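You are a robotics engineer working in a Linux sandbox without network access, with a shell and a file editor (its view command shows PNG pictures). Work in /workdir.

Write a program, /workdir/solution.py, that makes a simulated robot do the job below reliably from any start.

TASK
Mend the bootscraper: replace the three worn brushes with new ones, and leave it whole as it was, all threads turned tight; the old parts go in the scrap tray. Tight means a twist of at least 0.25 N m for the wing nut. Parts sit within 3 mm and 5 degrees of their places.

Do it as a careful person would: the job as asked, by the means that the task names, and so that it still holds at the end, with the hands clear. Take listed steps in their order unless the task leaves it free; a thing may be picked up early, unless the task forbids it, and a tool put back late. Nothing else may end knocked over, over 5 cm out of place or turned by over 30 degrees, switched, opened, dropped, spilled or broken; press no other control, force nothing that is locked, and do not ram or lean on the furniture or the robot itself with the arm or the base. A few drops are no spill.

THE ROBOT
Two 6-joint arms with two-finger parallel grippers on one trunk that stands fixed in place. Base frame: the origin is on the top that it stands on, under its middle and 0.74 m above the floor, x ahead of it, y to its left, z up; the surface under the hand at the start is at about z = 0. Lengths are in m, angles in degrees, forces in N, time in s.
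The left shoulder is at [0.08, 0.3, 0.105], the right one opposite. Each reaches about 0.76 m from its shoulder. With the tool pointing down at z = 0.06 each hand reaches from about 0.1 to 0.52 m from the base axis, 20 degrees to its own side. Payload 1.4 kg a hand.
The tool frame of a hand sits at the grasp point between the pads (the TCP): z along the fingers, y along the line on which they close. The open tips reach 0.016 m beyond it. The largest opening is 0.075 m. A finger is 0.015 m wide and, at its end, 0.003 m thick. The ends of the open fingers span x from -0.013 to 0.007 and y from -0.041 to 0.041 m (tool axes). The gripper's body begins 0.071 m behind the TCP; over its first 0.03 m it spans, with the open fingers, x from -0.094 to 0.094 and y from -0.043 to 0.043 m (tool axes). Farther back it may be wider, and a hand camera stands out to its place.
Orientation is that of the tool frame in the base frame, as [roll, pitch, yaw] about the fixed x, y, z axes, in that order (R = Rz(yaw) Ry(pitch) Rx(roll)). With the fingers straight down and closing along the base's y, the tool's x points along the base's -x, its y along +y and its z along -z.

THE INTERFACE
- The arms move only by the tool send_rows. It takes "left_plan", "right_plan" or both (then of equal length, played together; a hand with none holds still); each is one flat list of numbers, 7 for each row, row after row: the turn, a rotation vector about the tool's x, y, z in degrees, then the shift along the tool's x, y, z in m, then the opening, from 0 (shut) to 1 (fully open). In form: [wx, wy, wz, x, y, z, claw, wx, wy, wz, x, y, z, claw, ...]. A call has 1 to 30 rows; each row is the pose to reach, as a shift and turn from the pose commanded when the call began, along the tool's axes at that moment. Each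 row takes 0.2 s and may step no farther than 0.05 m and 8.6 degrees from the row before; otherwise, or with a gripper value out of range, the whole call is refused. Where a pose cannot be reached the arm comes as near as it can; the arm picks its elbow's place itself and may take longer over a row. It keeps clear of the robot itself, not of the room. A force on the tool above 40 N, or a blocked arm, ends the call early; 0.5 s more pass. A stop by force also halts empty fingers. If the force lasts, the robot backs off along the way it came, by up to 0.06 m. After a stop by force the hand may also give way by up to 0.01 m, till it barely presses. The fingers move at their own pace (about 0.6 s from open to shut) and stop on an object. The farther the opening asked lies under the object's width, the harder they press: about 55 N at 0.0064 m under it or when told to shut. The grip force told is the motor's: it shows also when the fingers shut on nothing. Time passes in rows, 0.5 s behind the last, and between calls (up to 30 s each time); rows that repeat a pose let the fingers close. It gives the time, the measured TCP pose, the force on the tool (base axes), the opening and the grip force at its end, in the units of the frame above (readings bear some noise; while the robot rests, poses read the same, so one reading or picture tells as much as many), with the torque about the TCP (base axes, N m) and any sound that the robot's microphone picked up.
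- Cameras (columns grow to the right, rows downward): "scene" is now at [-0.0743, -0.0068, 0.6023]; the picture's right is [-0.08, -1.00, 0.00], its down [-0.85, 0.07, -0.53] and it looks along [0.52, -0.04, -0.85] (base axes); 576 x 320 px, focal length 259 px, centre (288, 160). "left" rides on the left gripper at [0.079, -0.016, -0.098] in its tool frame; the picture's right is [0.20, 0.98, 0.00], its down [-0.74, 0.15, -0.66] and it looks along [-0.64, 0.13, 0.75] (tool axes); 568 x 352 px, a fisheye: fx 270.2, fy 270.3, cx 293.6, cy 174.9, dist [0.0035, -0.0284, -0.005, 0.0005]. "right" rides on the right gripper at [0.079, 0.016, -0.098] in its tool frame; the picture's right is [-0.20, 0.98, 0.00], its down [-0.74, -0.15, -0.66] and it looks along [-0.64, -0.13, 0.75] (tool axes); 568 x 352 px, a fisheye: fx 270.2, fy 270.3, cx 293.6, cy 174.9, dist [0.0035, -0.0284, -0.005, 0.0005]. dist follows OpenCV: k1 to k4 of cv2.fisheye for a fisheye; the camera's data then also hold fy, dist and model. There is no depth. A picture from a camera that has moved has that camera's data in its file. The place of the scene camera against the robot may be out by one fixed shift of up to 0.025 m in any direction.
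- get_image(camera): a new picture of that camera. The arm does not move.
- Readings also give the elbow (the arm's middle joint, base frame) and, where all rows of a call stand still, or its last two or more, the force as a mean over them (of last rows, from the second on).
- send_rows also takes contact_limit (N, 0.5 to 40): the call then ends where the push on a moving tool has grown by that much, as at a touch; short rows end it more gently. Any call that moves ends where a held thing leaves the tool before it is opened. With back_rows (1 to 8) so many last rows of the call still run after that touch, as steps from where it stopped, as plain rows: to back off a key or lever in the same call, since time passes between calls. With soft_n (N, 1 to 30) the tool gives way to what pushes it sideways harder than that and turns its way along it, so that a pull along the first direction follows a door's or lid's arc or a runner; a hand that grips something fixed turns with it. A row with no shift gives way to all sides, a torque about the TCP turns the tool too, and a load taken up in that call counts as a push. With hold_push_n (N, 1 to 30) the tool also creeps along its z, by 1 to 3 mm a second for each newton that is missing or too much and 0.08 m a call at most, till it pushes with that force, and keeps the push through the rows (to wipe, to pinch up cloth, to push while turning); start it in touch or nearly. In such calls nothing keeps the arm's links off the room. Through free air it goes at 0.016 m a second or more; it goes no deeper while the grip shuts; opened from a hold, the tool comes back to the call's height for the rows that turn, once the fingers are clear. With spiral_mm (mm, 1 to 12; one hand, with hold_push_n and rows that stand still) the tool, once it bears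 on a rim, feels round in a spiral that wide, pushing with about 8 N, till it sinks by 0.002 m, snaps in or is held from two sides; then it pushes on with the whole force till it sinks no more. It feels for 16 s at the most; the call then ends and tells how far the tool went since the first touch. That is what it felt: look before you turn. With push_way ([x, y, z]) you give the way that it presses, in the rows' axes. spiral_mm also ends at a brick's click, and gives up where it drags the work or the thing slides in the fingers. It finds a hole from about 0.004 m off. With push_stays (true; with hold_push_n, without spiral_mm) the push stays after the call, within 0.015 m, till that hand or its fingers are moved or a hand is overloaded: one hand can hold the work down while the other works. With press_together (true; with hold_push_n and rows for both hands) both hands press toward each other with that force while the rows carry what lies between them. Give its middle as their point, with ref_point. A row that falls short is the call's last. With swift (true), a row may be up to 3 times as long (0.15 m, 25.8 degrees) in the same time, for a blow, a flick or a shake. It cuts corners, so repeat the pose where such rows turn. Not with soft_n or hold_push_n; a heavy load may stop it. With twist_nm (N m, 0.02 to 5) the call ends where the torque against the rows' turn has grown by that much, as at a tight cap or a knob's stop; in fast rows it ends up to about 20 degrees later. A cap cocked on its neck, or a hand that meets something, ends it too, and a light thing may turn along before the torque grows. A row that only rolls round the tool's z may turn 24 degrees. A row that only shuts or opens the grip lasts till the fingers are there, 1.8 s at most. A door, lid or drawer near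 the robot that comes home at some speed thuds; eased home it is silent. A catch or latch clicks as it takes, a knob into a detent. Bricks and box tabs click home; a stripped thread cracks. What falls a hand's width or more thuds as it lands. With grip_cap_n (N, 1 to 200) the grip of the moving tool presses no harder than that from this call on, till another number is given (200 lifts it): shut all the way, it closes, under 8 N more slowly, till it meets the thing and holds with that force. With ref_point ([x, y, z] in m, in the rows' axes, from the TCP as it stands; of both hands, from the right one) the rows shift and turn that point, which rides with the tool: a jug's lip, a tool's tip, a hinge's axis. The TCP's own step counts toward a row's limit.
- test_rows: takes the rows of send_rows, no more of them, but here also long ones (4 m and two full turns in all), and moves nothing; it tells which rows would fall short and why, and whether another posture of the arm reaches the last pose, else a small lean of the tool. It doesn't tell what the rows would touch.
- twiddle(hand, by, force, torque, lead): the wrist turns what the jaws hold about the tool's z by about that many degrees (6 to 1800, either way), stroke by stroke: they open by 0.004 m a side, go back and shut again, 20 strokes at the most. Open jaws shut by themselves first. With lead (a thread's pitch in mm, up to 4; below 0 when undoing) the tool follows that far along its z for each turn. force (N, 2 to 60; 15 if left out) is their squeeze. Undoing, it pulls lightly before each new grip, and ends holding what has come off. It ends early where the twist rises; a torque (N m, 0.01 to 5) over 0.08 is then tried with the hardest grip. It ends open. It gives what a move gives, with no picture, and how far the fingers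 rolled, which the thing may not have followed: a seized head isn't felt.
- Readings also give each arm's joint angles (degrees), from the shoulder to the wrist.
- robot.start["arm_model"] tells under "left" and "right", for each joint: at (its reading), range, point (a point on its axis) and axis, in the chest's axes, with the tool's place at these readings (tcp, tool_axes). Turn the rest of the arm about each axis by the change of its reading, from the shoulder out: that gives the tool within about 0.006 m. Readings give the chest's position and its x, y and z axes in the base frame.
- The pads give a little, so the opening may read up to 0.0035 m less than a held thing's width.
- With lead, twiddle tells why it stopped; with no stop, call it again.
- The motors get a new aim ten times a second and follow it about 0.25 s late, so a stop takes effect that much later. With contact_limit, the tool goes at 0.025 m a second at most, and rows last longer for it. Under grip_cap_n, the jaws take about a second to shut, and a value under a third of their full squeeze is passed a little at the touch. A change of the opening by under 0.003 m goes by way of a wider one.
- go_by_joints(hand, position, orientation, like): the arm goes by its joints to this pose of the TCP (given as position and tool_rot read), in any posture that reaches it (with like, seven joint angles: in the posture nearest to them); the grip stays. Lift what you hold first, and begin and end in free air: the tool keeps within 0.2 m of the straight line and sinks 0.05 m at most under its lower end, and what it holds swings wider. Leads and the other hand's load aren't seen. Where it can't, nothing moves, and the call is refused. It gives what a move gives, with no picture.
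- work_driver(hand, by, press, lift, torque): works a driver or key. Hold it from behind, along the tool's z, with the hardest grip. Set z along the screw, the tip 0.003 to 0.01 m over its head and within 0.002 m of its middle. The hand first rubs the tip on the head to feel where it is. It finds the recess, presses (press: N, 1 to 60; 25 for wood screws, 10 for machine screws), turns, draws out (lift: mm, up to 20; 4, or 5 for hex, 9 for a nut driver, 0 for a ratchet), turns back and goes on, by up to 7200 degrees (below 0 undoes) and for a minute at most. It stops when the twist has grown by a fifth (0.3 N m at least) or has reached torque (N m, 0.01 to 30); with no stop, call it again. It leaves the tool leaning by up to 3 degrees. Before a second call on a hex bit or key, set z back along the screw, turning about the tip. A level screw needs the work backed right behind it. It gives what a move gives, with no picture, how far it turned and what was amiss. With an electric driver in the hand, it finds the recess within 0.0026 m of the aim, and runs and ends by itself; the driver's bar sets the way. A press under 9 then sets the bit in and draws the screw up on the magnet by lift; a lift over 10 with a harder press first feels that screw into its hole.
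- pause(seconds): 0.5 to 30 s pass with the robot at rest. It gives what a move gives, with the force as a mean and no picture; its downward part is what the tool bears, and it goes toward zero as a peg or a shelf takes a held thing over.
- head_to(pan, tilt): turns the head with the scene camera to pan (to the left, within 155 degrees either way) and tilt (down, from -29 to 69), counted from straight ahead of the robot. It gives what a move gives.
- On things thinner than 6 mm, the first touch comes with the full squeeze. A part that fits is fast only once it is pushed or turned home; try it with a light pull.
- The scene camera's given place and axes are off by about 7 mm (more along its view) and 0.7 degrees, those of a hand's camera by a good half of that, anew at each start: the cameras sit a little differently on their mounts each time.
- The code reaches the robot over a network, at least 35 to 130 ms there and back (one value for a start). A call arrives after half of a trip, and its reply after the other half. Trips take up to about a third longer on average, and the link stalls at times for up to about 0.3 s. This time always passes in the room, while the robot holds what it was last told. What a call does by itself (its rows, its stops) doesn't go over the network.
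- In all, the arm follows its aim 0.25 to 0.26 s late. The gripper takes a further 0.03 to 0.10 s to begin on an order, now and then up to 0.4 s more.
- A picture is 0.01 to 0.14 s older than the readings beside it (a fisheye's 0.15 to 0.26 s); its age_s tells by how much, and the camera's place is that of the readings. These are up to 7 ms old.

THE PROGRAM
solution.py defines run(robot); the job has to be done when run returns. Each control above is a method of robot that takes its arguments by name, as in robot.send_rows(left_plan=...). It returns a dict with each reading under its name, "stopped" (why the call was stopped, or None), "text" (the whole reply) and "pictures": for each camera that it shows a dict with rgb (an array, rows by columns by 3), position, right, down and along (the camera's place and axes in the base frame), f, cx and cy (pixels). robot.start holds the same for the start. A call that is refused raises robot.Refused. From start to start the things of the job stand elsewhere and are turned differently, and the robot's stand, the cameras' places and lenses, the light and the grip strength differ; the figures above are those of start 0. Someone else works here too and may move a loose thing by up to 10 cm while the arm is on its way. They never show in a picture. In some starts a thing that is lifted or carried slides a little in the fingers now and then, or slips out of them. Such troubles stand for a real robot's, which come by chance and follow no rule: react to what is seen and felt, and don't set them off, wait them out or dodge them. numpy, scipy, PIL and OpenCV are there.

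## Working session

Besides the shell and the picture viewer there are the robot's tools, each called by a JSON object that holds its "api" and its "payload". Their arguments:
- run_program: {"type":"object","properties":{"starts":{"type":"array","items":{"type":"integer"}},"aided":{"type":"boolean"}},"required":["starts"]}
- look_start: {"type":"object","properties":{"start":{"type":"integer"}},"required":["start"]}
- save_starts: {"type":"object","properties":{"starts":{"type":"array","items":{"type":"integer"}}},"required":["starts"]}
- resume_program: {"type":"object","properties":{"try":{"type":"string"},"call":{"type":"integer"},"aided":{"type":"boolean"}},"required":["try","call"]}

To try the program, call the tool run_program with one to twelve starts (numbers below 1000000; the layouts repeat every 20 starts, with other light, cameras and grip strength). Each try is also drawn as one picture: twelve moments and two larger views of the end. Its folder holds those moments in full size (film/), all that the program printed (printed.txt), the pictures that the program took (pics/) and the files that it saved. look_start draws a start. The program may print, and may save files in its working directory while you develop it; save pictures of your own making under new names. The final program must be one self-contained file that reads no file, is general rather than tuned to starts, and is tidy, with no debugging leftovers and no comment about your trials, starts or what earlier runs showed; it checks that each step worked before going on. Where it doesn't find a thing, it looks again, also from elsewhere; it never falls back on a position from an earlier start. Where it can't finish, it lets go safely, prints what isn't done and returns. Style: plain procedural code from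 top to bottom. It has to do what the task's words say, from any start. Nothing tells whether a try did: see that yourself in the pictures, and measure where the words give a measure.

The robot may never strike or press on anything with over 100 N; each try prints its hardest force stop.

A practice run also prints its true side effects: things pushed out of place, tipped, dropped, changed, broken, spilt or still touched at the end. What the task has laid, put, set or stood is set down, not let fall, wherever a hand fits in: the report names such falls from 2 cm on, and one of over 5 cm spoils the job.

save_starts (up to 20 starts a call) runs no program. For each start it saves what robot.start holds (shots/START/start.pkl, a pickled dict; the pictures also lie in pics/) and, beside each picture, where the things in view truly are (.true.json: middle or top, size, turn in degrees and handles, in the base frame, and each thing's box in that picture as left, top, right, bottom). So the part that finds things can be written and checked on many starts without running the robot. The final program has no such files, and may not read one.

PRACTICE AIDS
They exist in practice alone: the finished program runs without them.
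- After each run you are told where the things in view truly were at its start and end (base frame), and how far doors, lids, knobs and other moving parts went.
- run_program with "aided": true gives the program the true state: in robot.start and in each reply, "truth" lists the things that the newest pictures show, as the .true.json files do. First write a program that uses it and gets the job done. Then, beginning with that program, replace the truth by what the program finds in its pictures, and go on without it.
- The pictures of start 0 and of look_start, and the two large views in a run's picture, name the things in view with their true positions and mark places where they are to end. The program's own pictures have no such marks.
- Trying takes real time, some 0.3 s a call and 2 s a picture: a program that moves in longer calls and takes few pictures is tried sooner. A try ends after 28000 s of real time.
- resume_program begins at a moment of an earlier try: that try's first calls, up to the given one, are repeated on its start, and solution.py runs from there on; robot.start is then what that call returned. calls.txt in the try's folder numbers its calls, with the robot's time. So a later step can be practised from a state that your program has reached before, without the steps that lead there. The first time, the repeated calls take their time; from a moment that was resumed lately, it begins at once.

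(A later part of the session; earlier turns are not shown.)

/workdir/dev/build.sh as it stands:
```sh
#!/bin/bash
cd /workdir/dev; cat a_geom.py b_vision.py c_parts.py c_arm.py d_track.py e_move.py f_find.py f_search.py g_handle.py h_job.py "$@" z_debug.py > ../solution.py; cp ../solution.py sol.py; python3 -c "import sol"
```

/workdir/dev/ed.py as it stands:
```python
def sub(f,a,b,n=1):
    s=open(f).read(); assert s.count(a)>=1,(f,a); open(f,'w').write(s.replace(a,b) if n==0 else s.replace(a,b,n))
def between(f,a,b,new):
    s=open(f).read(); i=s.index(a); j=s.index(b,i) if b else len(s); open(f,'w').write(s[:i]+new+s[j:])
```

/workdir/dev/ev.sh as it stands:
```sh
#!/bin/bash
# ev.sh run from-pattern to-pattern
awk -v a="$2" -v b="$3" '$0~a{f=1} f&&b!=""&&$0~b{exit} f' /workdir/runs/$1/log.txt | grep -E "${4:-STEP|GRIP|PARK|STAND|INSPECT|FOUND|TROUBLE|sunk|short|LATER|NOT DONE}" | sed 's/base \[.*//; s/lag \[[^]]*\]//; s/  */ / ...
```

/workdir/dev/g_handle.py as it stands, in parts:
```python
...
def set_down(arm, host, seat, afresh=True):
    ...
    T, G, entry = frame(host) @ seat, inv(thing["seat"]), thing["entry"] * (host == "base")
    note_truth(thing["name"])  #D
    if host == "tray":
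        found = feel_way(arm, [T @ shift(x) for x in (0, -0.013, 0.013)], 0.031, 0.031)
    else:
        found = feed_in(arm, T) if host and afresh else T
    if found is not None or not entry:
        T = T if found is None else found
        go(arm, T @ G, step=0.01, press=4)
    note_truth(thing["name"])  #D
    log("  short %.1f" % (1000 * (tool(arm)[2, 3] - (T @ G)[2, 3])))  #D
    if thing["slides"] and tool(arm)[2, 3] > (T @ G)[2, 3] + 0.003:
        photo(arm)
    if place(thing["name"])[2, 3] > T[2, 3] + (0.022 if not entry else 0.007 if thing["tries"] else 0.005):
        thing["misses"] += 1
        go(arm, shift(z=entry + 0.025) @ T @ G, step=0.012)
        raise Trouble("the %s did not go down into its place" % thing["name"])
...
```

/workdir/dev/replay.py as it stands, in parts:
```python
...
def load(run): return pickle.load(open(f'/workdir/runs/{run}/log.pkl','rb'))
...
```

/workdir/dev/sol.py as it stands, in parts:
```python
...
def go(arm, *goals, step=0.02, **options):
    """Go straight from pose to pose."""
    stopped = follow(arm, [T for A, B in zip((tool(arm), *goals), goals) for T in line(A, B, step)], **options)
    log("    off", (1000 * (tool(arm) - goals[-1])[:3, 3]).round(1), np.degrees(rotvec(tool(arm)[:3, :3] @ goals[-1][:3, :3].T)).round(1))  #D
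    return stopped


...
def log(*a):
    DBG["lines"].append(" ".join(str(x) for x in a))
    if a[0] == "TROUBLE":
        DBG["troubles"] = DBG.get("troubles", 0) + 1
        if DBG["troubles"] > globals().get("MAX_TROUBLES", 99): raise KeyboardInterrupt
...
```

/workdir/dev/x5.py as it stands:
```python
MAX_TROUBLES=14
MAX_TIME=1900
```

{"api": "run_program", "payload": {"starts": [123,124,132,120,126,129,131,134,136,137,138,128], "aided": true}}

```text
start 123: the program ran to its end; ended at 1018 s after 672 calls; force stops 0; side effects: none; picture: runs/021_start123/film.png
truly, at the start (base frame, m): green sole brush middle [0.134, 0.447, 0.019], turned 106.0 degrees; green sole brush middle [0.359, 0.46, 0.019], turned -93.0 degrees; green sole brush middle [0.516, 0.563, 0.019], turned 129.0 degrees; black side brush middle [0.385, 0.278, 0.054], turned 90.0 degrees; black side brush middle [0.385, 0.107, 0.054], turned -90.0 degrees; wing nut middle [0.385, 0.294, 0.097], turned -90.0 degrees; wing nut middle [0.385, 0.091, 0.097], turned -90.0 degrees; worn brush middle [0.323, 0.192, 0.027], turned -90.0 degrees; worn brush middle [0.385, 0.192, 0.027], turned -90.0 degrees; worn brush middle [0.447, 0.192, 0.027], turned -90.0 degrees; scrap top [0.395, -0.108, 0.004], turned -90.0 degrees; bootscraper base middle [0.385, 0.192, 0.05], turned -90.0 degrees; scrap tray middle [0.395, -0.108, 0.018], turned -90.0 degrees; leaflet middle [0.639, 0.189, 0.133], turned -92.0 degrees; drinks bottle middle [0.38, -0.598, 0.077], turned -90.0 degrees; kit caddy middle [0.28, -0.642, 0.023], turned -90.0 degrees
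truly, at the end (base frame, m): green sole brush middle [0.447, 0.193, 0.027], turned -90.0 degrees; green sole brush middle [0.385, 0.192, 0.027], turned -90.0 degrees; green sole brush middle [0.323, 0.192, 0.027], turned -90.0 degrees; black side brush middle [0.385, 0.278, 0.054], turned 90.0 degrees; black side brush middle [0.384, 0.107, 0.054], turned -90.0 degrees; wing nut middle [0.385, 0.295, 0.097], turned -11.0 degrees; wing nut middle [0.385, 0.091, 0.097], turned -42.0 degrees; worn brush middle [0.396, -0.171, 0.023], turned -179.0 degrees; worn brush middle [0.396, -0.106, 0.023], turned 0.0 degrees; worn brush middle [0.398, -0.049, 0.023], turned 180.0 degrees; scrap top [0.395, -0.108, 0.004], turned -90.0 degrees; scrap tray middle [0.395, -0.108, 0.018], turned -90.0 degrees; table tennis ball middle [0.115, -0.588, 0.028], turned 90.0 degrees; bootscraper base middle [0.385, 0.193, 0.05], turned -90.0 degrees; drinks bottle middle [0.38, -0.598, 0.077], turned -90.0 degrees; kit caddy middle [0.28, -0.642, 0.023], turned -90.0 degrees
Trying again: the new brush 3 was not at its place
Done: the new brushes are in, both wing nuts are tight, and the worn brushes are in the tray.

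start 124: the program ran to its end; ended at 978 s after 657 calls; force stops 0; side effects: none; picture: runs/021_start124/film.png
truly, at the start (base frame, m): green sole brush middle [0.244, 0.413, 0.019], turned 123.0 degrees; green sole brush middle [0.405, 0.352, 0.019], turned -87.0 degrees; green sole brush middle [0.552, 0.445, 0.019], turned 90.0 degrees; black side brush middle [0.385, 0.178, 0.054], turned 90.0 degrees; black side brush middle [0.385, 0.007, 0.054], turned -90.0 degrees; wing nut middle [0.385, 0.194, 0.097], turned -90.0 degrees; wing nut middle [0.385, -0.009, 0.097], turned -90.0 degrees; worn brush middle [0.323, 0.092, 0.027], turned -90.0 degrees; worn brush middle [0.385, 0.092, 0.027], turned -90.0 degrees; worn brush middle [0.447, 0.092, 0.027], turned -90.0 degrees; scrap top [0.395, -0.208, 0.004], turned -90.0 degrees; scrap tray middle [0.395, -0.208, 0.018], turned -90.0 degrees; bootscraper base middle [0.385, 0.092, 0.05], turned -90.0 degrees; leaflet middle [0.628, 0.105, 0.133], turned -92.0 degrees; drinks bottle middle [0.38, -0.698, 0.077], turned -90.0 degrees
truly, at the end (base frame, m): green sole brush middle [0.447, 0.092, 0.027], turned 90.0 degrees; green sole brush middle [0.385, 0.092, 0.027], turned -90.0 degrees; green sole brush middle [0.323, 0.093, 0.027], turned 90.0 degrees; black side brush middle [0.385, 0.178, 0.054], turned 90.0 degrees; black side brush middle [0.385, 0.006, 0.054], turned -90.0 degrees; wing nut middle [0.385, 0.195, 0.097], turned -31.0 degrees; wing nut middle [0.385, -0.009, 0.097], turned -154.0 degrees; worn brush middle [0.393, -0.265, 0.023], turned 180.0 degrees; worn brush middle [0.392, -0.205, 0.023], turned -180.0 degrees; worn brush middle [0.394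, -0.143, 0.023], turned 180.0 degrees; scrap top [0.395, -0.207, 0.004], turned -90.0 degrees; scrap tray middle [0.395, -0.207, 0.018], turned -90.0 degrees; table tennis ball middle [0.115, -0.688, 0.028], turned 90.0 degrees; drinks bottle middle [0.38, -0.698, 0.077], turned -90.0 degrees; bootscraper base middle [0.385, 0.093, 0.05], turned -90.0 degrees; kit caddy middle [0.28, -0.742, 0.023], turned -90.0 degrees
Done: the new brushes are in, both wing nuts are tight, and the worn brushes are in the tray.

start 132: the program ran to its end; ended at 1021 s after 687 calls; force stops 0; side effects: none; picture: runs/021_start132/film.png
truly, at the start (base frame, m): green sole brush middle [0.276, 0.435, 0.019], turned 142.0 degrees; green sole brush middle [0.405, 0.388, 0.019], turned -91.0 degrees; green sole brush middle [0.529, 0.359, 0.019], turned 59.0 degrees; black side brush middle [0.385, 0.178, 0.054], turned 90.0 degrees; black side brush middle [0.385, 0.007, 0.054], turned -90.0 degrees; wing nut middle [0.385, 0.194, 0.097], turned -90.0 degrees; wing nut middle [0.385, -0.009, 0.097], turned -90.0 degrees; worn brush middle [0.323, 0.092, 0.027], turned -90.0 degrees; worn brush middle [0.385, 0.092, 0.027], turned -90.0 degrees; worn brush middle [0.447, 0.092, 0.027], turned -90.0 degrees; scrap top [0.395, -0.208, 0.004], turned -90.0 degrees; scrap tray middle [0.395, -0.208, 0.018], turned -90.0 degrees; bootscraper base middle [0.385, 0.092, 0.05], turned -90.0 degrees; leaflet middle [0.641, 0.016, 0.133], turned -88.0 degrees; drinks bottle middle [0.38, -0.698, 0.077], turned -90.0 degrees
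truly, at the end (base frame, m): green sole brush middle [0.447, 0.092, 0.027], turned 90.0 degrees; green sole brush middle [0.385, 0.092, 0.027], turned -90.0 degrees; green sole brush middle [0.323, 0.092, 0.027], turned -90.0 degrees; black side brush middle [0.385, 0.178, 0.054], turned 90.0 degrees; black side brush middle [0.385, 0.007, 0.054], turned -90.0 degrees; wing nut middle [0.385, 0.194, 0.097], turned -32.0 degrees; wing nut middle [0.385, -0.01, 0.097], turned -160.0 degrees; worn brush middle [0.392, -0.266, 0.023], turned -179.0 degrees; worn brush middle [0.394, -0.208, 0.023], turned -180.0 degrees; worn brush middle [0.395, -0.145, 0.023], turned 180.0 degrees; scrap top [0.395, -0.207, 0.004], turned -90.0 degrees; scrap tray middle [0.395, -0.207, 0.018], turned -90.0 degrees; table tennis ball middle [0.115, -0.688, 0.028], turned 90.0 degrees; drinks bottle middle [0.38, -0.698, 0.077], turned -90.0 degrees; bootscraper base middle [0.385, 0.092, 0.05], turned -90.0 degrees; kit caddy middle [0.28, -0.742, 0.023], turned -90.0 degrees
Trying again: the right side brush was not at its place
Done: the new brushes are in, both wing nuts are tight, and the worn brushes are in the tray.

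start 120: the program ran to its end; ended at 1069 s after 668 calls; force stops 0; side effects: none; picture: runs/021_start120/film.png
truly, at the start (base frame, m): green sole brush middle [0.144, 0.125, 0.019], turned -178.0 degrees; green sole brush middle [0.315, 0.211, 0.019], turned -88.0 degrees; green sole brush middle [0.505, 0.229, 0.019], turned 151.0 degrees; black side brush middle [0.385, -0.022, 0.054], turned 90.0 degrees; black side brush middle [0.385, -0.193, 0.054], turned -90.0 degrees; wing nut middle [0.385, -0.006, 0.097], turned -90.0 degrees; wing nut middle [0.385, -0.209, 0.097], turned -90.0 degrees; worn brush middle [0.323, -0.108, 0.027], turned -90.0 degrees; worn brush middle [0.385, -0.108, 0.027], turned -90.0 degrees; worn brush middle [0.447, -0.108, 0.027], turned -90.0 degrees; scrap top [0.395, -0.408, 0.004], turned -90.0 degrees; scrap tray middle [0.395, -0.408, 0.018], turned -90.0 degrees; bootscraper base middle [0.385, -0.108, 0.05], turned -90.0 degrees; leaflet middle [0.639, -0.107, 0.133], turned -90.0 degrees
truly, at the end (base frame, m): green sole brush middle [0.447, -0.107, 0.027], turned 90.0 degrees; green sole brush middle [0.385, -0.107, 0.027], turned -90.0 degrees; green sole brush middle [0.323, -0.107, 0.027], turned 90.0 degrees; black side brush middle [0.386, -0.022, 0.054], turned 90.0 degrees; black side brush middle [0.385, -0.193, 0.054], turned -89.0 degrees; wing nut middle [0.385, -0.006, 0.097], turned -153.0 degrees; wing nut middle [0.385, -0.21, 0.097], turned -174.0 degrees; worn brush middle [0.394, -0.466, 0.023], turned 180.0 degrees; worn brush middle [0.396, -0.406, 0.023], turned -180.0 degrees; worn brush middle [0.396, -0.343, 0.023], turned -180.0 degrees; scrap top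 [0.395, -0.409, 0.004], turned -90.0 degrees; scrap tray middle [0.395, -0.409, 0.018], turned -90.0 degrees; bootscraper base middle [0.385, -0.108, 0.05], turned -90.0 degrees
Done: the new brushes are in, both wing nuts are tight, and the worn brushes are in the tray.

start 126: the program ran to its end; ended at 1035 s after 664 calls; force stops 0; side effects: none; picture: runs/021_start126/film.png
truly, at the start (base frame, m): green sole brush middle [0.377, 0.13, 0.019], turned 6.0 degrees; green sole brush middle [0.267, 0.269, 0.019], turned -177.0 degrees; green sole brush middle [0.479, 0.266, 0.019], turned -40.0 degrees; black side brush middle [0.385, -0.022, 0.054], turned 90.0 degrees; black side brush middle [0.385, -0.193, 0.054], turned -90.0 degrees; wing nut middle [0.385, -0.006, 0.097], turned -90.0 degrees; wing nut middle [0.385, -0.209, 0.097], turned -90.0 degrees; worn brush middle [0.323, -0.108, 0.027], turned -90.0 degrees; worn brush middle [0.385, -0.108, 0.027], turned -90.0 degrees; worn brush middle [0.447, -0.108, 0.027], turned -90.0 degrees; scrap top [0.395, -0.408, 0.004], turned -90.0 degrees; scrap tray middle [0.395, -0.408, 0.018], turned -90.0 degrees; bootscraper base middle [0.385, -0.108, 0.05], turned -90.0 degrees; leaflet middle [0.633, -0.169, 0.133], turned -91.0 degrees
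truly, at the end (base frame, m): green sole brush middle [0.385, -0.107, 0.027], turned 90.0 degrees; green sole brush middle [0.447, -0.107, 0.027], turned 90.0 degrees; green sole brush middle [0.323, -0.107, 0.027], turned -90.0 degrees; black side brush middle [0.386, -0.021, 0.054], turned 90.0 degrees; black side brush middle [0.384, -0.193, 0.054], turned -90.0 degrees; wing nut middle [0.385, -0.006, 0.097], turned 25.0 degrees; wing nut middle [0.385, -0.21, 0.097], turned -180.0 degrees; worn brush middle [0.396, -0.465, 0.023], turned -180.0 degrees; worn brush middle [0.395, -0.404, 0.023], turned 180.0 degrees; worn brush middle [0.396, -0.342, 0.023], turned 180.0 degrees; scrap top [0.395, -0.405, 0.004], turned -90.0 degrees; scrap tray middle [0.395, -0.405, 0.018], turned -90.0 degrees; bootscraper base middle [0.385, -0.108, 0.05], turned -90.0 degrees
Done: the new brushes are in, both wing nuts are tight, and the worn brushes are in the tray.

start 129: the program ran to its end; ended at 1046 s after 697 calls; force stops 0; side effects: none; picture: runs/021_start129/film.png
truly, at the start (base frame, m): green sole brush middle [0.247, 0.24, 0.019], turned -34.0 degrees; green sole brush middle [0.392, 0.241, 0.019], turned -85.0 degrees; green sole brush middle [0.539, 0.33, 0.019], turned -97.0 degrees; black side brush middle [0.385, 0.078, 0.054], turned 90.0 degrees; black side brush middle [0.385, -0.093, 0.054], turned -90.0 degrees; wing nut middle [0.385, 0.094, 0.097], turned -90.0 degrees; wing nut middle [0.385, -0.109, 0.097], turned -90.0 degrees; worn brush middle [0.323, -0.008, 0.027], turned -90.0 degrees; worn brush middle [0.385, -0.008, 0.027], turned -90.0 degrees; worn brush middle [0.447, -0.008, 0.027], turned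 -90.0 degrees; scrap top [0.395, -0.308, 0.004], turned -90.0 degrees; scrap tray middle [0.395, -0.308, 0.018], turned -90.0 degrees; bootscraper base middle [0.385, -0.008, 0.05], turned -90.0 degrees; leaflet middle [0.646, -0.028, 0.133], turned -91.0 degrees
truly, at the end (base frame, m): green sole brush middle [0.446, -0.007, 0.027], turned -90.0 degrees; green sole brush middle [0.385, -0.008, 0.027], turned -90.0 degrees; green sole brush middle [0.323, -0.008, 0.027], turned -90.0 degrees; black side brush middle [0.385, 0.078, 0.054], turned 90.0 degrees; black side brush middle [0.384, -0.094, 0.054], turned -90.0 degrees; wing nut middle [0.385, 0.094, 0.097], turned -50.0 degrees; wing nut middle [0.385, -0.11, 0.097], turned -172.0 degrees; worn brush middle [0.394, -0.366, 0.023], turned -180.0 degrees; worn brush middle [0.393, -0.305, 0.023], turned -180.0 degrees; worn brush middle [0.397, -0.245, 0.023], turned 180.0 degrees; scrap top [0.395, -0.308, 0.004], turned -90.0 degrees; scrap tray middle [0.395, -0.308, 0.018], turned -90.0 degrees; table tennis ball middle [0.115, -0.788, 0.028], turned 90.0 degrees; drinks bottle middle [0.38, -0.798, 0.077], turned -90.0 degrees; kit caddy middle [0.28, -0.842, 0.023], turned -90.0 degrees; table tennis ball middle [0.115, -0.858, 0.028], turned 90.0 degrees
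Trying again: the new brush 2 was not at its place
Trying again: the left wing nut was not at its place
Done: the new brushes are in, both wing nuts are tight, and the worn brushes are in the tray.

start 131: the program ran to its end; ended at 955 s after 640 calls; force stops 0; side effects: none; picture: runs/021_start131/film.png
truly, at the start (base frame, m): green sole brush middle [0.342, 0.247, 0.019], turned -86.0 degrees; green sole brush middle [0.434, 0.274, 0.019], turned 109.0 degrees; green sole brush middle [0.229, 0.257, 0.019], turned 78.0 degrees; black side brush middle [0.385, 0.078, 0.054], turned 90.0 degrees; black side brush middle [0.385, -0.093, 0.054], turned -90.0 degrees; wing nut middle [0.385, 0.094, 0.097], turned -90.0 degrees; wing nut middle [0.385, -0.109, 0.097], turned -90.0 degrees; worn brush middle [0.323, -0.008, 0.027], turned -90.0 degrees; worn brush middle [0.385, -0.008, 0.027], turned -90.0 degrees; worn brush middle [0.447, -0.008, 0.027], turned -90.0 degrees; scrap top [0.395, -0.308, 0.004], turned -90.0 degrees; scrap tray middle [0.395, -0.308, 0.018], turned -90.0 degrees; bootscraper base middle [0.385, -0.008, 0.05], turned -90.0 degrees; leaflet middle [0.629, 0.047, 0.133], turned -86.0 degrees
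truly, at the end (base frame, m): green sole brush middle [0.386, -0.007, 0.027], turned -90.0 degrees; green sole brush middle [0.323, -0.007, 0.027], turned 90.0 degrees; green sole brush middle [0.447, -0.007, 0.027], turned 90.0 degrees; black side brush middle [0.385, 0.078, 0.054], turned 90.0 degrees; black side brush middle [0.386, -0.094, 0.054], turned -90.0 degrees; wing nut middle [0.385, 0.094, 0.097], turned -46.0 degrees; wing nut middle [0.385, -0.109, 0.097], turned -170.0 degrees; worn brush middle [0.391, -0.366, 0.023], turned -180.0 degrees; worn brush middle [0.394, -0.304, 0.023], turned 180.0 degrees; worn brush middle [0.398, -0.243, 0.023], turned 180.0 degrees; scrap top [0.395, -0.307, 0.004], turned -90.0 degrees; scrap tray middle [0.395, -0.307, 0.018], turned -90.0 degrees; table tennis ball middle [0.115, -0.788, 0.028], turned 90.0 degrees; drinks bottle middle [0.38, -0.798, 0.077], turned -90.0 degrees; kit caddy middle [0.28, -0.842, 0.023], turned -90.0 degrees; table tennis ball middle [0.115, -0.858, 0.028], turned 90.0 degrees
Done: the new brushes are in, both wing nuts are tight, and the worn brushes are in the tray.

start 134: the program ran to its end; ended at 974 s after 636 calls; force stops 0; side effects: none; picture: runs/021_start134/film.png
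truly, at the start (base frame, m): green sole brush middle [0.195, 0.166, 0.019], turned 55.0 degrees; green sole brush middle [0.343, 0.154, 0.019], turned -96.0 degrees; green sole brush middle [0.528, 0.107, 0.019], turned -17.0 degrees; black side brush middle [0.385, -0.022, 0.054], turned 90.0 degrees; black side brush middle [0.385, -0.193, 0.054], turned -90.0 degrees; wing nut middle [0.385, -0.006, 0.097], turned -90.0 degrees; wing nut middle [0.385, -0.209, 0.097], turned -90.0 degrees; worn brush middle [0.323, -0.108, 0.027], turned -90.0 degrees; worn brush middle [0.385, -0.108, 0.027], turned -90.0 degrees; worn brush middle [0.447, -0.108, 0.027], turned -90.0 degrees; scrap top [0.395, -0.408, 0.004], turned -90.0 degrees; scrap tray middle [0.395, -0.408, 0.018], turned -90.0 degrees; bootscraper base middle [0.385, -0.108, 0.05], turned -90.0 degrees; leaflet middle [0.632, -0.217, 0.133], turned -89.0 degrees
truly, at the end (base frame, m): green sole brush middle [0.447, -0.107, 0.027], turned 90.0 degrees; green sole brush middle [0.385, -0.108, 0.027], turned -90.0 degrees; green sole brush middle [0.323, -0.107, 0.027], turned -90.0 degrees; black side brush middle [0.385, -0.021, 0.054], turned 90.0 degrees; black side brush middle [0.385, -0.194, 0.054], turned -90.0 degrees; wing nut middle [0.385, -0.006, 0.097], turned -150.0 degrees; wing nut middle [0.385, -0.21, 0.097], turned -179.0 degrees; worn brush middle [0.398, -0.468, 0.023], turned -180.0 degrees; worn brush middle [0.395, -0.406, 0.023], turned -180.0 degrees; worn brush middle [0.397, -0.344, 0.023], turned 180.0 degrees; scrap top [0.395, -0.409, 0.004], turned -90.0 degrees; scrap tray middle [0.395, -0.409, 0.018], turned -90.0 degrees; bootscraper base middle [0.385,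 -0.108, 0.05], turned -90.0 degrees
Done: the new brushes are in, both wing nuts are tight, and the worn brushes are in the tray.

start 136: the program ran to its end; ended at 1100 s after 702 calls; force stops 0; side effects: none; picture: runs/021_start136/film.png
truly, at the start (base frame, m): green sole brush middle [0.148, 0.157, 0.019], turned -179.0 degrees; green sole brush middle [0.3, 0.303, 0.019], turned -87.0 degrees; green sole brush middle [0.53, 0.236, 0.019], turned 52.0 degrees; black side brush middle [0.385, -0.022, 0.054], turned 90.0 degrees; black side brush middle [0.385, -0.193, 0.054], turned -90.0 degrees; wing nut middle [0.385, -0.006, 0.097], turned -90.0 degrees; wing nut middle [0.385, -0.209, 0.097], turned -90.0 degrees; worn brush middle [0.323, -0.108, 0.027], turned -90.0 degrees; worn brush middle [0.385, -0.108, 0.027], turned -90.0 degrees; worn brush middle [0.447, -0.108, 0.027], turned -90.0 degrees; scrap top [0.395, -0.408, 0.004], turned -90.0 degrees; scrap tray middle [0.395, -0.408, 0.018], turned -90.0 degrees; bootscraper base middle [0.385, -0.108, 0.05], turned -90.0 degrees; leaflet middle [0.634, -0.127, 0.133], turned -89.0 degrees
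truly, at the end (base frame, m): green sole brush middle [0.447, -0.107, 0.027], turned -90.0 degrees; green sole brush middle [0.385, -0.107, 0.027], turned -90.0 degrees; green sole brush middle [0.324, -0.107, 0.027], turned -90.0 degrees; black side brush middle [0.386, -0.022, 0.054], turned 90.0 degrees; black side brush middle [0.385, -0.193, 0.054], turned -91.0 degrees; wing nut middle [0.385, -0.006, 0.097], turned -151.0 degrees; wing nut middle [0.385, -0.21, 0.097], turned 177.0 degrees; worn brush middle [0.396, -0.466, 0.023], turned -180.0 degrees; worn brush middle [0.397, -0.405, 0.023], turned -180.0 degrees; worn brush middle [0.397, -0.343, 0.023], turned -180.0 degrees; scrap top [0.395, -0.407, 0.004], turned -90.0 degrees; scrap tray middle [0.395, -0.407, 0.018], turned -90.0 degrees; bootscraper base middle [0.385, -0.108, 0.05], turned -90.0 degrees
Done: the new brushes are in, both wing nuts are tight, and the worn brushes are in the tray.

start 137: the program ran to its end; ended at 1094 s after 752 calls; force stops 0; side effects: none; picture: runs/021_start137/film.png
truly, at the start (base frame, m): green sole brush middle [0.164, 0.212, 0.019], turned 80.0 degrees; green sole brush middle [0.382, 0.364, 0.019], turned 83.0 degrees; green sole brush middle [0.55, 0.295, 0.019], turned 132.0 degrees; black side brush middle [0.335, 0.028, 0.054], turned 90.0 degrees; black side brush middle [0.335, -0.143, 0.054], turned -90.0 degrees; wing nut middle [0.335, 0.044, 0.097], turned -90.0 degrees; wing nut middle [0.335, -0.159, 0.097], turned -90.0 degrees; worn brush middle [0.273, -0.058, 0.027], turned -90.0 degrees; worn brush middle [0.335, -0.058, 0.027], turned -90.0 degrees; worn brush middle [0.397, -0.058, 0.027],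 turned -90.0 degrees; scrap top [0.345, -0.358, 0.004], turned -90.0 degrees; scrap tray middle [0.345, -0.358, 0.018], turned -90.0 degrees; bootscraper base middle [0.335, -0.058, 0.05], turned -90.0 degrees; leaflet middle [0.589, -0.057, 0.133], turned -90.0 degrees
truly, at the end (base frame, m): green sole brush middle [0.397, -0.057, 0.027], turned 90.0 degrees; green sole brush middle [0.335, -0.058, 0.027], turned -90.0 degrees; green sole brush middle [0.273, -0.058, 0.027], turned 90.0 degrees; black side brush middle [0.334, 0.028, 0.054], turned 90.0 degrees; black side brush middle [0.335, -0.143, 0.054], turned -90.0 degrees; wing nut middle [0.335, 0.044, 0.097], turned -60.0 degrees; wing nut middle [0.335, -0.16, 0.097], turned -165.0 degrees; worn brush middle [0.345, -0.415, 0.023], turned 180.0 degrees; worn brush middle [0.346, -0.355, 0.023], turned -180.0 degrees; worn brush middle [0.346, -0.293, 0.023], turned 180.0 degrees; scrap top [0.344, -0.357, 0.004], turned -90.0 degrees; scrap tray middle [0.344, -0.357, 0.018], turned -90.0 degrees; bootscraper base middle [0.335, -0.058, 0.05], turned -90.0 degrees; drinks bottle middle [0.33, -0.848, 0.077], turned -90.0 degrees; table tennis ball middle [0.065, -0.838, 0.028], turned 90.0 degrees
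Trying again: the left side brush slipped out of the fingers
Trying again: the worn brush 3 has shifted in the fingers
Trying again: the worn brush 3 did not go down into its place
Trying again: the left wing nut was not at its place
Trying again: the left wing nut slipped out of the fingers
Done: the new brushes are in, both wing nuts are tight, and the worn brushes are in the tray.

start 138: the program ran to its end; ended at 983 s after 668 calls; force stops 1, the hardest at 40 N; side effects: none; picture: runs/021_start138/film.png
truly, at the start (base frame, m): green sole brush middle [0.179, 0.181, 0.019], turned 34.0 degrees; green sole brush middle [0.327, 0.219, 0.019], turned -103.0 degrees; green sole brush middle [0.463, 0.331, 0.019], turned -66.0 degrees; black side brush middle [0.335, 0.028, 0.054], turned 90.0 degrees; black side brush middle [0.335, -0.143, 0.054], turned -90.0 degrees; wing nut middle [0.335, 0.044, 0.097], turned -90.0 degrees; wing nut middle [0.335, -0.159, 0.097], turned -90.0 degrees; worn brush middle [0.273, -0.058, 0.027], turned -90.0 degrees; worn brush middle [0.335, -0.058, 0.027], turned -90.0 degrees; worn brush middle [0.397, -0.058, 0.027], turned -90.0 degrees; scrap top [0.345, -0.358, 0.004], turned -90.0 degrees; scrap tray middle [0.345, -0.358, 0.018], turned -90.0 degrees; bootscraper base middle [0.335, -0.058, 0.05], turned -90.0 degrees; leaflet middle [0.577, -0.025, 0.133], turned -87.0 degrees
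truly, at the end (base frame, m): green sole brush middle [0.397, -0.057, 0.027], turned -90.0 degrees; green sole brush middle [0.335, -0.058, 0.027], turned 90.0 degrees; green sole brush middle [0.273, -0.058, 0.027], turned -90.0 degrees; black side brush middle [0.335, 0.029, 0.054], turned 90.0 degrees; black side brush middle [0.335, -0.143, 0.054], turned -90.0 degrees; wing nut middle [0.335, 0.044, 0.097], turned -59.0 degrees; wing nut middle [0.335, -0.16, 0.097], turned 14.0 degrees; worn brush middle [0.346, -0.418, 0.023], turned -180.0 degrees; worn brush middle [0.343, -0.357, 0.023], turned 180.0 degrees; worn brush middle [0.347, -0.296, 0.023], turned 180.0 degrees; scrap top [0.345, -0.358, 0.004], turned -90.0 degrees; scrap tray middle [0.345, -0.358, 0.018], turned -90.0 degrees; bootscraper base middle [0.335, -0.058, 0.05], turned -90.0 degrees; drinks bottle middle [0.33, -0.848, 0.077], turned -90.0 degrees; table tennis ball middle [0.065, -0.838, 0.028], turned 90.0 degrees
Trying again: the left wing nut was not at its place
Done: the new brushes are in, both wing nuts are tight, and the worn brushes are in the tray.

start 128: the program ran to its end; ended at 1046 s after 682 calls; force stops 0; side effects: none; picture: runs/021_start128/film.png
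truly, at the start (base frame, m): green sole brush middle [0.164, 0.496, 0.019], turned 64.0 degrees; green sole brush middle [0.327, 0.456, 0.019], turned -101.0 degrees; green sole brush middle [0.452, 0.489, 0.019], turned -85.0 degrees; black side brush middle [0.385, 0.278, 0.054], turned 90.0 degrees; black side brush middle [0.385, 0.107, 0.054], turned -90.0 degrees; wing nut middle [0.385, 0.294, 0.097], turned -90.0 degrees; wing nut middle [0.385, 0.091, 0.097], turned -90.0 degrees; worn brush middle [0.323, 0.192, 0.027], turned -90.0 degrees; worn brush middle [0.385, 0.192, 0.027], turned -90.0 degrees; worn brush middle [0.447, 0.192, 0.027], turned -90.0 degrees; scrap top [0.395, -0.108, 0.004], turned -90.0 degrees; bootscraper base middle [0.385, 0.192, 0.05], turned -90.0 degrees; scrap tray middle [0.395, -0.108, 0.018], turned -90.0 degrees; leaflet middle [0.627, 0.269, 0.133], turned -91.0 degrees; drinks bottle middle [0.38, -0.598, 0.077], turned -90.0 degrees; kit caddy middle [0.28, -0.642, 0.023], turned -90.0 degrees
truly, at the end (base frame, m): green sole brush middle [0.447, 0.193, 0.027], turned 90.0 degrees; green sole brush middle [0.385, 0.192, 0.027], turned 90.0 degrees; green sole brush middle [0.323, 0.192, 0.027], turned 90.0 degrees; black side brush middle [0.385, 0.278, 0.054], turned 90.0 degrees; black side brush middle [0.385, 0.106, 0.054], turned -90.0 degrees; wing nut middle [0.385, 0.295, 0.097], turned -13.0 degrees; wing nut middle [0.385, 0.091, 0.097], turned -46.0 degrees; worn brush middle [0.384, -0.17, 0.023], turned -180.0 degrees; worn brush middle [0.398, -0.108, 0.023], turned 0.0 degrees; worn brush middle [0.394, -0.046, 0.023], turned -1.0 degrees; scrap top [0.395, -0.108, 0.004], turned -90.0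 degrees; scrap tray middle [0.395, -0.108, 0.018], turned -90.0 degrees; table tennis ball middle [0.115, -0.588, 0.028], turned 90.0 degrees; bootscraper base middle [0.385, 0.193, 0.05], turned -90.0 degrees; drinks bottle middle [0.38, -0.598, 0.077], turned -90.0 degrees; kit caddy middle [0.28, -0.642, 0.023], turned -90.0 degrees
Trying again: the right arm was held up on its way
Trying again: the worn brush 1 was not at its place
Trying again: the tray was not at its place
Done: the new brushes are in, both wing nuts are tight, and the worn brushes are in the tray.
```

```bash
cd /workdir/dev; mkdir -p old/v11; cp [a-h]_*.py old/v11/; for r in ../runs/021_*; do echo -n "${r: -3}: "; grep -E "gauged|borne|TWIST|put_on_nut|^  sunk" $r/log.txt | awk '/put_on_nut/{f=1; printf " | "; next} /TWIST/{printf "T%s h%s ",$2,$4; f=0; next} f{printf "%s%s ",substr($1,1,1),$2}'; echo; done; echo; grep -n -i "force\b.*N\|stopped" ../runs/021_start138/log.txt | grep -v twist | cut -c1-330 | head; grep -n -B8 -A3 "held up" ../runs/021_start128/log.txt | cut -c1-330
```

```text
120:  | g-0.1 s0.6 s0.3 s5.2 b-0.9 T0.56 h0.3  | g0.1 s4.9 b-0.5 T0.48 h0.3 
123:  | g-0.0 s3.8 b-1.0 T0.5 h0.3  | g-0.3 s0.2 s0.0 s5.4 b-0.9 T0.47 h0.3 
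124:  | g-0.1 s5.2 b-1.0 T0.32 h0.4 T0.67 h0.3  | g0.3 s5.0 b-0.8 T0.36 h0.4 T0.54 h0.3 
126:  | g1.1 s4.6 b-0.2 T0.31 h0.4 T0.56 h0.3  | g-0.5 s4.7 b-0.7 T0.55 h0.3 
128:  | g0.3 s5.1 b-0.5 T0.47 h0.4  | g-0.4 s5.6 b-0.8 T0.53 h0.3 
129:  | g0.1 s4.5 b-0.7 T0.4 h0.4 T0.34 h0.4 T0.63 h0.3  | g-0.3 s5.2 b-0.7 T0.44 h0.4 T0.69 h0.3 
131:  | g-0.3 s4.7 b-0.2 T0.51 h0.3  | g-0.4 s5.2 b-1.3 T0.37 h0.4 T0.37 h0.4 T0.6 h0.3 
132:  | g0.3 s0.2 s0.4 s0.1 s-0.0 s0.2 s5.4 b-0.6 T0.54 h0.4  | g1.5 s5.2 b-0.5 T0.39 h0.3 T0.67 h0.3 
134:  | g0.1 s4.8 b-0.2 T0.31 h0.4 T0.54 h0.3  | g0.5 s4.7 b-1.1 T0.33 h0.4 T0.57 h0.3 
136:  | g0.2 s1.6 s-0.2 s0.8 s-0.1 s-0.2 s-0.1 s4.5 b-0.2 T0.46 h0.4  | g-0.2 s0.1 s0.1 s5.1 b-0.7 T0.37 h0.4 T0.55 h0.3 
137:  | g2.3 s5.1 b-0.6 T0.37 h0.4 T0.32 h0.4 T0.56 h0.3  | g-0.0 s4.8 b-0.6 T0.52 h0.4 
138:  | g3.2 s4.5 b0.1 T0.33 h0.4 T0.57 h0.3  | g0.5 s5.2 b-0.5 T0.45 h0.4 T0.52 h0.4 

362:t326 c199 l [390.7 160.6  20.7] yaw -0.1 z [8.6 0.5] lag [ 0.6 -1.7 -1.5  2.2  0.4  0.6] F [ 0.5 -0.4  1.6] Mz 0.05 gap 15.6 53.9  stopped in row 2 (left hand): the force on the tool passed its limit at 40 N (the readings are from after the stop); the commanded pose is now the measured one 
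45-  see new brush 2
46-   fit 1.00 surprise 0.9 [-5.   7.3  0.3] [0. 0. 1.]
47-  spots []
48-  lookouts 3 [('0.7', array([-40.,  -0.,  80.]), 0), ('0.9', array([-80.,   0.,  80.]), 0)]
49-  TEST [352. -98. 110.] every row is in reach
50- travel cost 1.54 top 125 lack 0 rows 10
51-t26 c17 r [365.6 -90.3 106.5] yaw 0.4 z [-3.8  3.3] lag [-0.3 -1.   0.8 -4.8  0.8 -0.2] F [-1.1 -0.5 -0.6] Mz 0.03 gap 75.0 0.2   
52-t27 c18 r [ 335.4 -199.4  109.3] yaw 0.5 z [-0.3 -0.1] lag [ 0.4  0.8 -0.6  0.3 -0.4  0.2] F [4.3 1.4 0.9] Mz -0.03 gap 75.0 0.1   
53:TROUBLE the right arm was held up on its way
54-t28 c19 r [ 335.4 -199.4  109.2] yaw 0.5 z [-0.3 -0.1] lag [ 0.4  0.8 -0.5  0.3 -0.4  0.2] F [3.4 1.6 1.1] Mz -0.01 gap 75.0 0.1 {'grip_cap_n': 200}  
55-t29 c20 r [ 335.5 -200.1  134.8] yaw 0.5 z [-0.2 -0.1] lag [ 0.2  0.   0.6 -0.6 -0.4  0.2] F [-1.  -0.8 -2.2] Mz -0.02 gap 75.0 0.1   
56-    off [ 0.1 -0.8  0.7] [ 0.  -0.1  0. ]
```

```bash
cd /workdir/dev; sed -n 345,375p ../runs/021_start138/log.txt | sed 's/  */ /g' | cut -c1-260; python3 - <<'E'
import pickle,numpy as np
np.set_printoptions(precision=1,suppress=True,linewidth=200)
D=pickle.load(open('/workdir/runs/021_start128/log.pkl','rb'))
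for m in D['moves'][6:13]: print(m['name'],round(m['t'],1),m['q'],m['qs'],(1000*m['sent'][:3,3]),(1000*m['read'][:3,3]),m['stop'])
E
sed -n 15,21p ../runs/021_start128/calls.txt | cut -c1-300
```

```text
t309 c190 l [331.7 44.5 111.9] yaw -133.5 z [-7.1 -7.1] lag [-0.3 -0.7 0.7 -0.5 0.2 0.3] F [-1.4 2.6 -0.1] Mz 0.03 gap 15.6 53.7 {'grip_cap_n': 200} 
t312 c191 l [330. 42.9 113.5] yaw 46.3 z [6.7 7.7] lag [ 0.1 0.5 1. -0.1 0.3 -0.9] F [-6.1 5.8 -6.5] Mz -0.07 gap 15.6 53.9 {'swift': True} 
 TRUE left wing nut [335. 44. 104.] -128.0 0 est-true [-4.5 -1.4 0.3] -5.4 base [0.335, -0.057] -90.0 est-true [-4.2 -1.9]
 rose 1.5 h 7.3
t313 c192 l [331.9 41.2 115.7] yaw 47.2 z [7.1 7.4] lag [ 0.1 0.6 0.4 -0.1 0.3 -0.1] F [-1.5 0.3 -1.3] Mz -0.05 gap 74.9 0.1 {'grip_cap_n': 200} 
t316 c193 l [331.7 45.7 113.8] yaw -133.4 z [-6.9 -6.9] lag [-0.3 -0.9 0.7 -0.3 0.5 0.4] F [-2.9 2.6 -2.6] Mz 0.05 gap 74.9 0.1 {'swift': True} 
t317 c194 l [331.8 45.1 113.7] yaw -133.5 z [-6.9 -7. ] lag [-0.3 -0.9 0.7 -0.4 0.4 0.4] F [-2.2 3.4 -0.4] Mz 0.02 gap 15.6 54.1 {'grip_cap_n': 200} 
t320 c195 l [329.5 37.6 121.7] yaw 46.9 z [7.7 6.2] lag [ 0.5 -0.5 0.7 -0.5 -0.2 -0.2] F [ 0.1 -0.1 -0.2] Mz -0.03 gap 15.6 53.7 {'swift': True} 
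 TRUE left wing nut [334. 39. 112.] 53.0 1 est-true [-3.5 3.6 -7. ] -6.4 base [0.335, -0.057] -90.0 est-true [-4.2 -1.9]
 rose 8.0 h 8.0
t321 c196 l [329.9 37.3 140.8] yaw 46.9 z [7.6 6.3] lag [ 0.4 -0.5 0.6 -0.5 -0.2 0.2] F [-3.1 3.2 -3.6] Mz 0.0 gap 15.6 53.9 
 off [ 0.4 -0.2 -0.9] [0.1 0.1 0. ]
 TEST [397. 148. 20.] every row is in reach
 PARK left wing nut [400. 160.] room 0.02
 travel cost 2.33 top 141 lack 0 rows 9
t324 c198 l [396.1 158.4 35.4] yaw 0.1 z [10. 0.] lag [ 0.6 -0.7 -0.1 -0.2 0.6 0.7] F [ 1.3 -0.5 1.2] Mz 0.02 gap 15.6 54.1 
 TRUE left wing nut [400. 158. 26.] 6.0 1 est-true [-1. 0.4 0.2] -5.9 base [0.335, -0.057] -90.0 est-true [-4.2 -1.9]
t326 c199 l [390.7 160.6 20.7] yaw -0.1 z [8.6 0.5] lag [ 0.6 -1.7 -1.5 2.2 0.4 0.6] F [ 0.5 -0.4 1.6] Mz 0.05 gap 15.6 53.9 stopped in row 2 (left hand): the force on the tool passed its limit at 40 N (the readings are from after the stop); the commanded pose
 off [-6.4 0.6 0.5] [ 0.5 1.4 -0. ]
 TRUE left wing nut [394. 161. 11.] 6.0 1 est-true [-0.6 -0.3 0.4] -6.0 base [0.335, -0.057] -90.0 est-true [-4.2 -1.9]
 short 0.5
t326 c200 l [389.1 161.2 21.2] yaw -0.1 z [8.2 0.6] lag [ 0.1 0.2 0.7 -0.4 0.1 0. ] F [-1.1 0.6 -1.5] Mz -0.02 gap 15.6 53.4 
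 off [-1.7 0.5 -0. ] [ 0.1 0.3 -0. ]
t328 c201 l [389.2 161.1 21.2] yaw -0.1 z [8.2 0.6] lag [ 0.1 0.3 0.6 -0.3 0.1 0. ] F [-0.1 0.6 -1.1] Mz -0.05 gap 28.8 0.1 {'grip_cap_n': 200} 
 TRUE left wing nut [392. 162. 11.] 6.0 0 est-true [ 1.1 -1.2 0. ] -6.0 base [0.335, -0.057] -90.0 est-true [-4.2 -1.9]
t329 c202 l [388.7 162.8 50.3] yaw -0.0 z [8. 0.7] lag [ 0.2 0.8 0.9 -0.7 0.1 0.3] F [-1.7 -1.1 -2. ] Mz 0.09 gap 28.8 0.0 
 off [-0.5 1.7 -0.9] [0.1 0.2 0.1]
 TRUE left wing nut [392. 162. 11.] 6.0 0 est-true [ 1.1 -1.2 0. ] -6.0 base [0.335, -0.057] -90.0 est-true [-4.2 -1.9]
STEP 5 call 202 bring ('left side brush',) cpu 19
 TEST [327. 15. 68.] every row is in reach
GRIP left side brush left [-0.004 -0.016 0.046] lean 15 0
right 14.7 [ -0.1  -4.6 117.2  82.6  90.    0.1] [  0.3  -4.5 117.8  82.5  90.5   0.3] [ 200.3 -300.1  107.3] [ 201.4 -299.8  109.7] None
right 17.7 [ -0.1 -18.5 114.5  84.1  90.1  -0.4] [  0.2 -19.  114.9  84.7  90.4  -0.5] [ 197.5 -300.7  149.3] [ 200.8 -300.7  149.7] None
right 25.5 [28.7 33.2 66.5 81.9 84.8 28.3] [29.  34.1 65.7 86.7 84.  28.6] [351.8 -94.6 109.8] [366.7 -89.4 107.8] None
right 27.1 [17.3 14.5 91.8 73.9 89.8 16.8] [16.9 13.7 92.4 73.6 90.2 16.6] [ 337.7 -203.1  110.9] [ 337.5 -200.3  109.6] None
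right 27.9 [17.3 14.5 91.9 73.9 89.8 16.8] [16.9 13.7 92.4 73.6 90.2 16.6] [ 337.7 -203.1  110.9] [ 337.4 -200.3  109.5] None
right 28.9 [17.1 14.4 86.1 79.6 89.8 16.6] [16.9 14.4 85.5 80.3 90.2 16.4] [ 338.3 -202.9  137.6] [ 337.3 -201.3  135.2] None
right 31.7 [ -0.4 -18.7 114.4  84.1  90.1  -0.5] [ -0.4 -19.  114.9  84.7  90.5  -0.5] [ 197.5 -302.4  149.3] [ 201.3 -301.9  150.3] None
15 17.8 s get_image
16 22.5 s test_rows
17 25.5 s send_rows
18 27.1 s send_rows
19 27.9 s send_rows
20 28.9 s send_rows
21 29.7 s go_by_joints
```

```bash
cd /workdir/dev; python3 - <<'E'
from ed import *
sub('g_handle.py','go(arm, T @ G, step=0.01, press=4)','go(arm, T @ G, step=0.005, press=4)')
E
./build.sh x5.py; grep -h -o "{'[a-z ]*sound[^}]*}\|{'[a-z ]*heard[^}]*}" ../runs/021_*/log.txt | sort | uniq -c; grep -h -oE "\{'[a-z][^}]*\}" ../runs/021_*/log.txt | grep -vE "grip_cap_n|swift|contact_limit" | sed 's/[0-9.-]\+/N/g' | sort | uniq -c | sort -rn | head -12 | cut -c1-250; ./ev.sh 021_start137 STEP "" "STEP|GRIP|PARK|STAND|INSPECT|FOUND|TROUBLE" 120 | head -70
```

```text
      8 {'right hand out of reach, approached as far as the arm can': 'row N (row N: joint N at its end (N is at the shoulder); short by N m and N degrees)'}
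      3 {'right hand out of reach, approached as far as the arm can': "row N (row N: the arm can't take that pose from this posture; short by N m and N degrees)"}
STEP 1 call 0 survey () cpu 0
STEP 2 call 19 take_off_nut ('right',) cpu 7
 PARK right wing nut [ 160. -460.] room 0.02
STEP 3 call 96 bring ('right side brush',) cpu 11
GRIP right side brush right [ 0.004 -0.016 0.046] lean 15 0
 PARK right side brush [ 120. -540.] room 0.02
STEP 4 call 117 take_off_nut ('left',) cpu 14
 PARK left wing nut [280. 400.] room 0.02
STEP 5 call 195 bring ('left side brush',) cpu 19
GRIP left side brush left [-0.004 -0.016 0.046] lean 15 0
TROUBLE left side brush slipped out of fingers
 INSPECT left side brush [332. 26. 54.] 3 rating 0.18 [333. 21. 50.] yaw -2 tilt 5
 FOUND left side brush rating 0.18 host base askew False tilt 5
GRIP left side brush left [-0.004 -0.016 0.046] lean 15 0
 PARK left side brush [320. 200.] room 0.02
STEP 6 call 243 bring ('worn brush 1', 'tray') cpu 28
GRIP worn brush 1 right [-0.003 0. 0.02 ] lean 10 0
STEP 7 call 266 bring ('worn brush 2', 'tray') cpu 31
GRIP worn brush 2 right [-0.003 0. 0.02 ] lean 10 0
STEP 8 call 289 bring ('worn brush 3', 'tray') cpu 33
GRIP worn brush 3 right [-0.003 0. 0.02 ] lean 10 0
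TROUBLE worn brush 3 has shifted in fingers
TROUBLE worn brush 3 did not go down into its place
STEP 9 call 337 bring ('new brush 1', 'base') cpu 37
GRIP new brush 1 left [-0.017 0. 0.02 ] lean 10 0
 PARK new brush 1 [180. 0.] room 0.008
GRIP new brush 1 right [-0.003 0. 0.02 ] lean 10 0
STEP 10 call 382 bring ('new brush 2', 'base') cpu 45
GRIP new brush 2 left [-0.023 0. 0.02 ] lean 10 0
STEP 11 call 409 bring ('new brush 3', 'base') cpu 49
GRIP new brush 3 left [-0.025 0. 0.02 ] lean 20 0
STEP 12 call 434 bring ('left side brush', 'base') cpu 53
GRIP left side brush left [-0.004 -0.016 0.046] lean 15 0
STEP 13 call 462 put_on_nut ('left',) cpu 57
GRIP left wing nut left [-0.003 0. 0.02 ] lean 10 0
TROUBLE left wing nut was not at its place
GRIP left wing nut left [-0.005 0. 0.02 ] lean 20 0
TROUBLE left wing nut slipped out of fingers
 INSPECT left wing nut [319. 204. 11.] 3 rating 0.10 [307. 308. 9.] yaw 35 tilt 2
 INSPECT left wing nut [307. 308. 9.] 3 rating 0.30 [307. 315. 10.] yaw -147 tilt 5
 FOUND left wing nut rating 0.30 host None askew False tilt 5
GRIP left wing nut left [ 0.003 -0. 0.02 ] lean 10 0
STEP 14 call 621 bring ('right side brush', 'base') cpu 73
GRIP right side brush right [ 0.004 -0.016 0.046] lean 15 0
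STEP 15 call 651 put_on_nut ('right',) cpu 78
GRIP right wing nut right [-0.003 0. 0.02 ] lean 10 0
```

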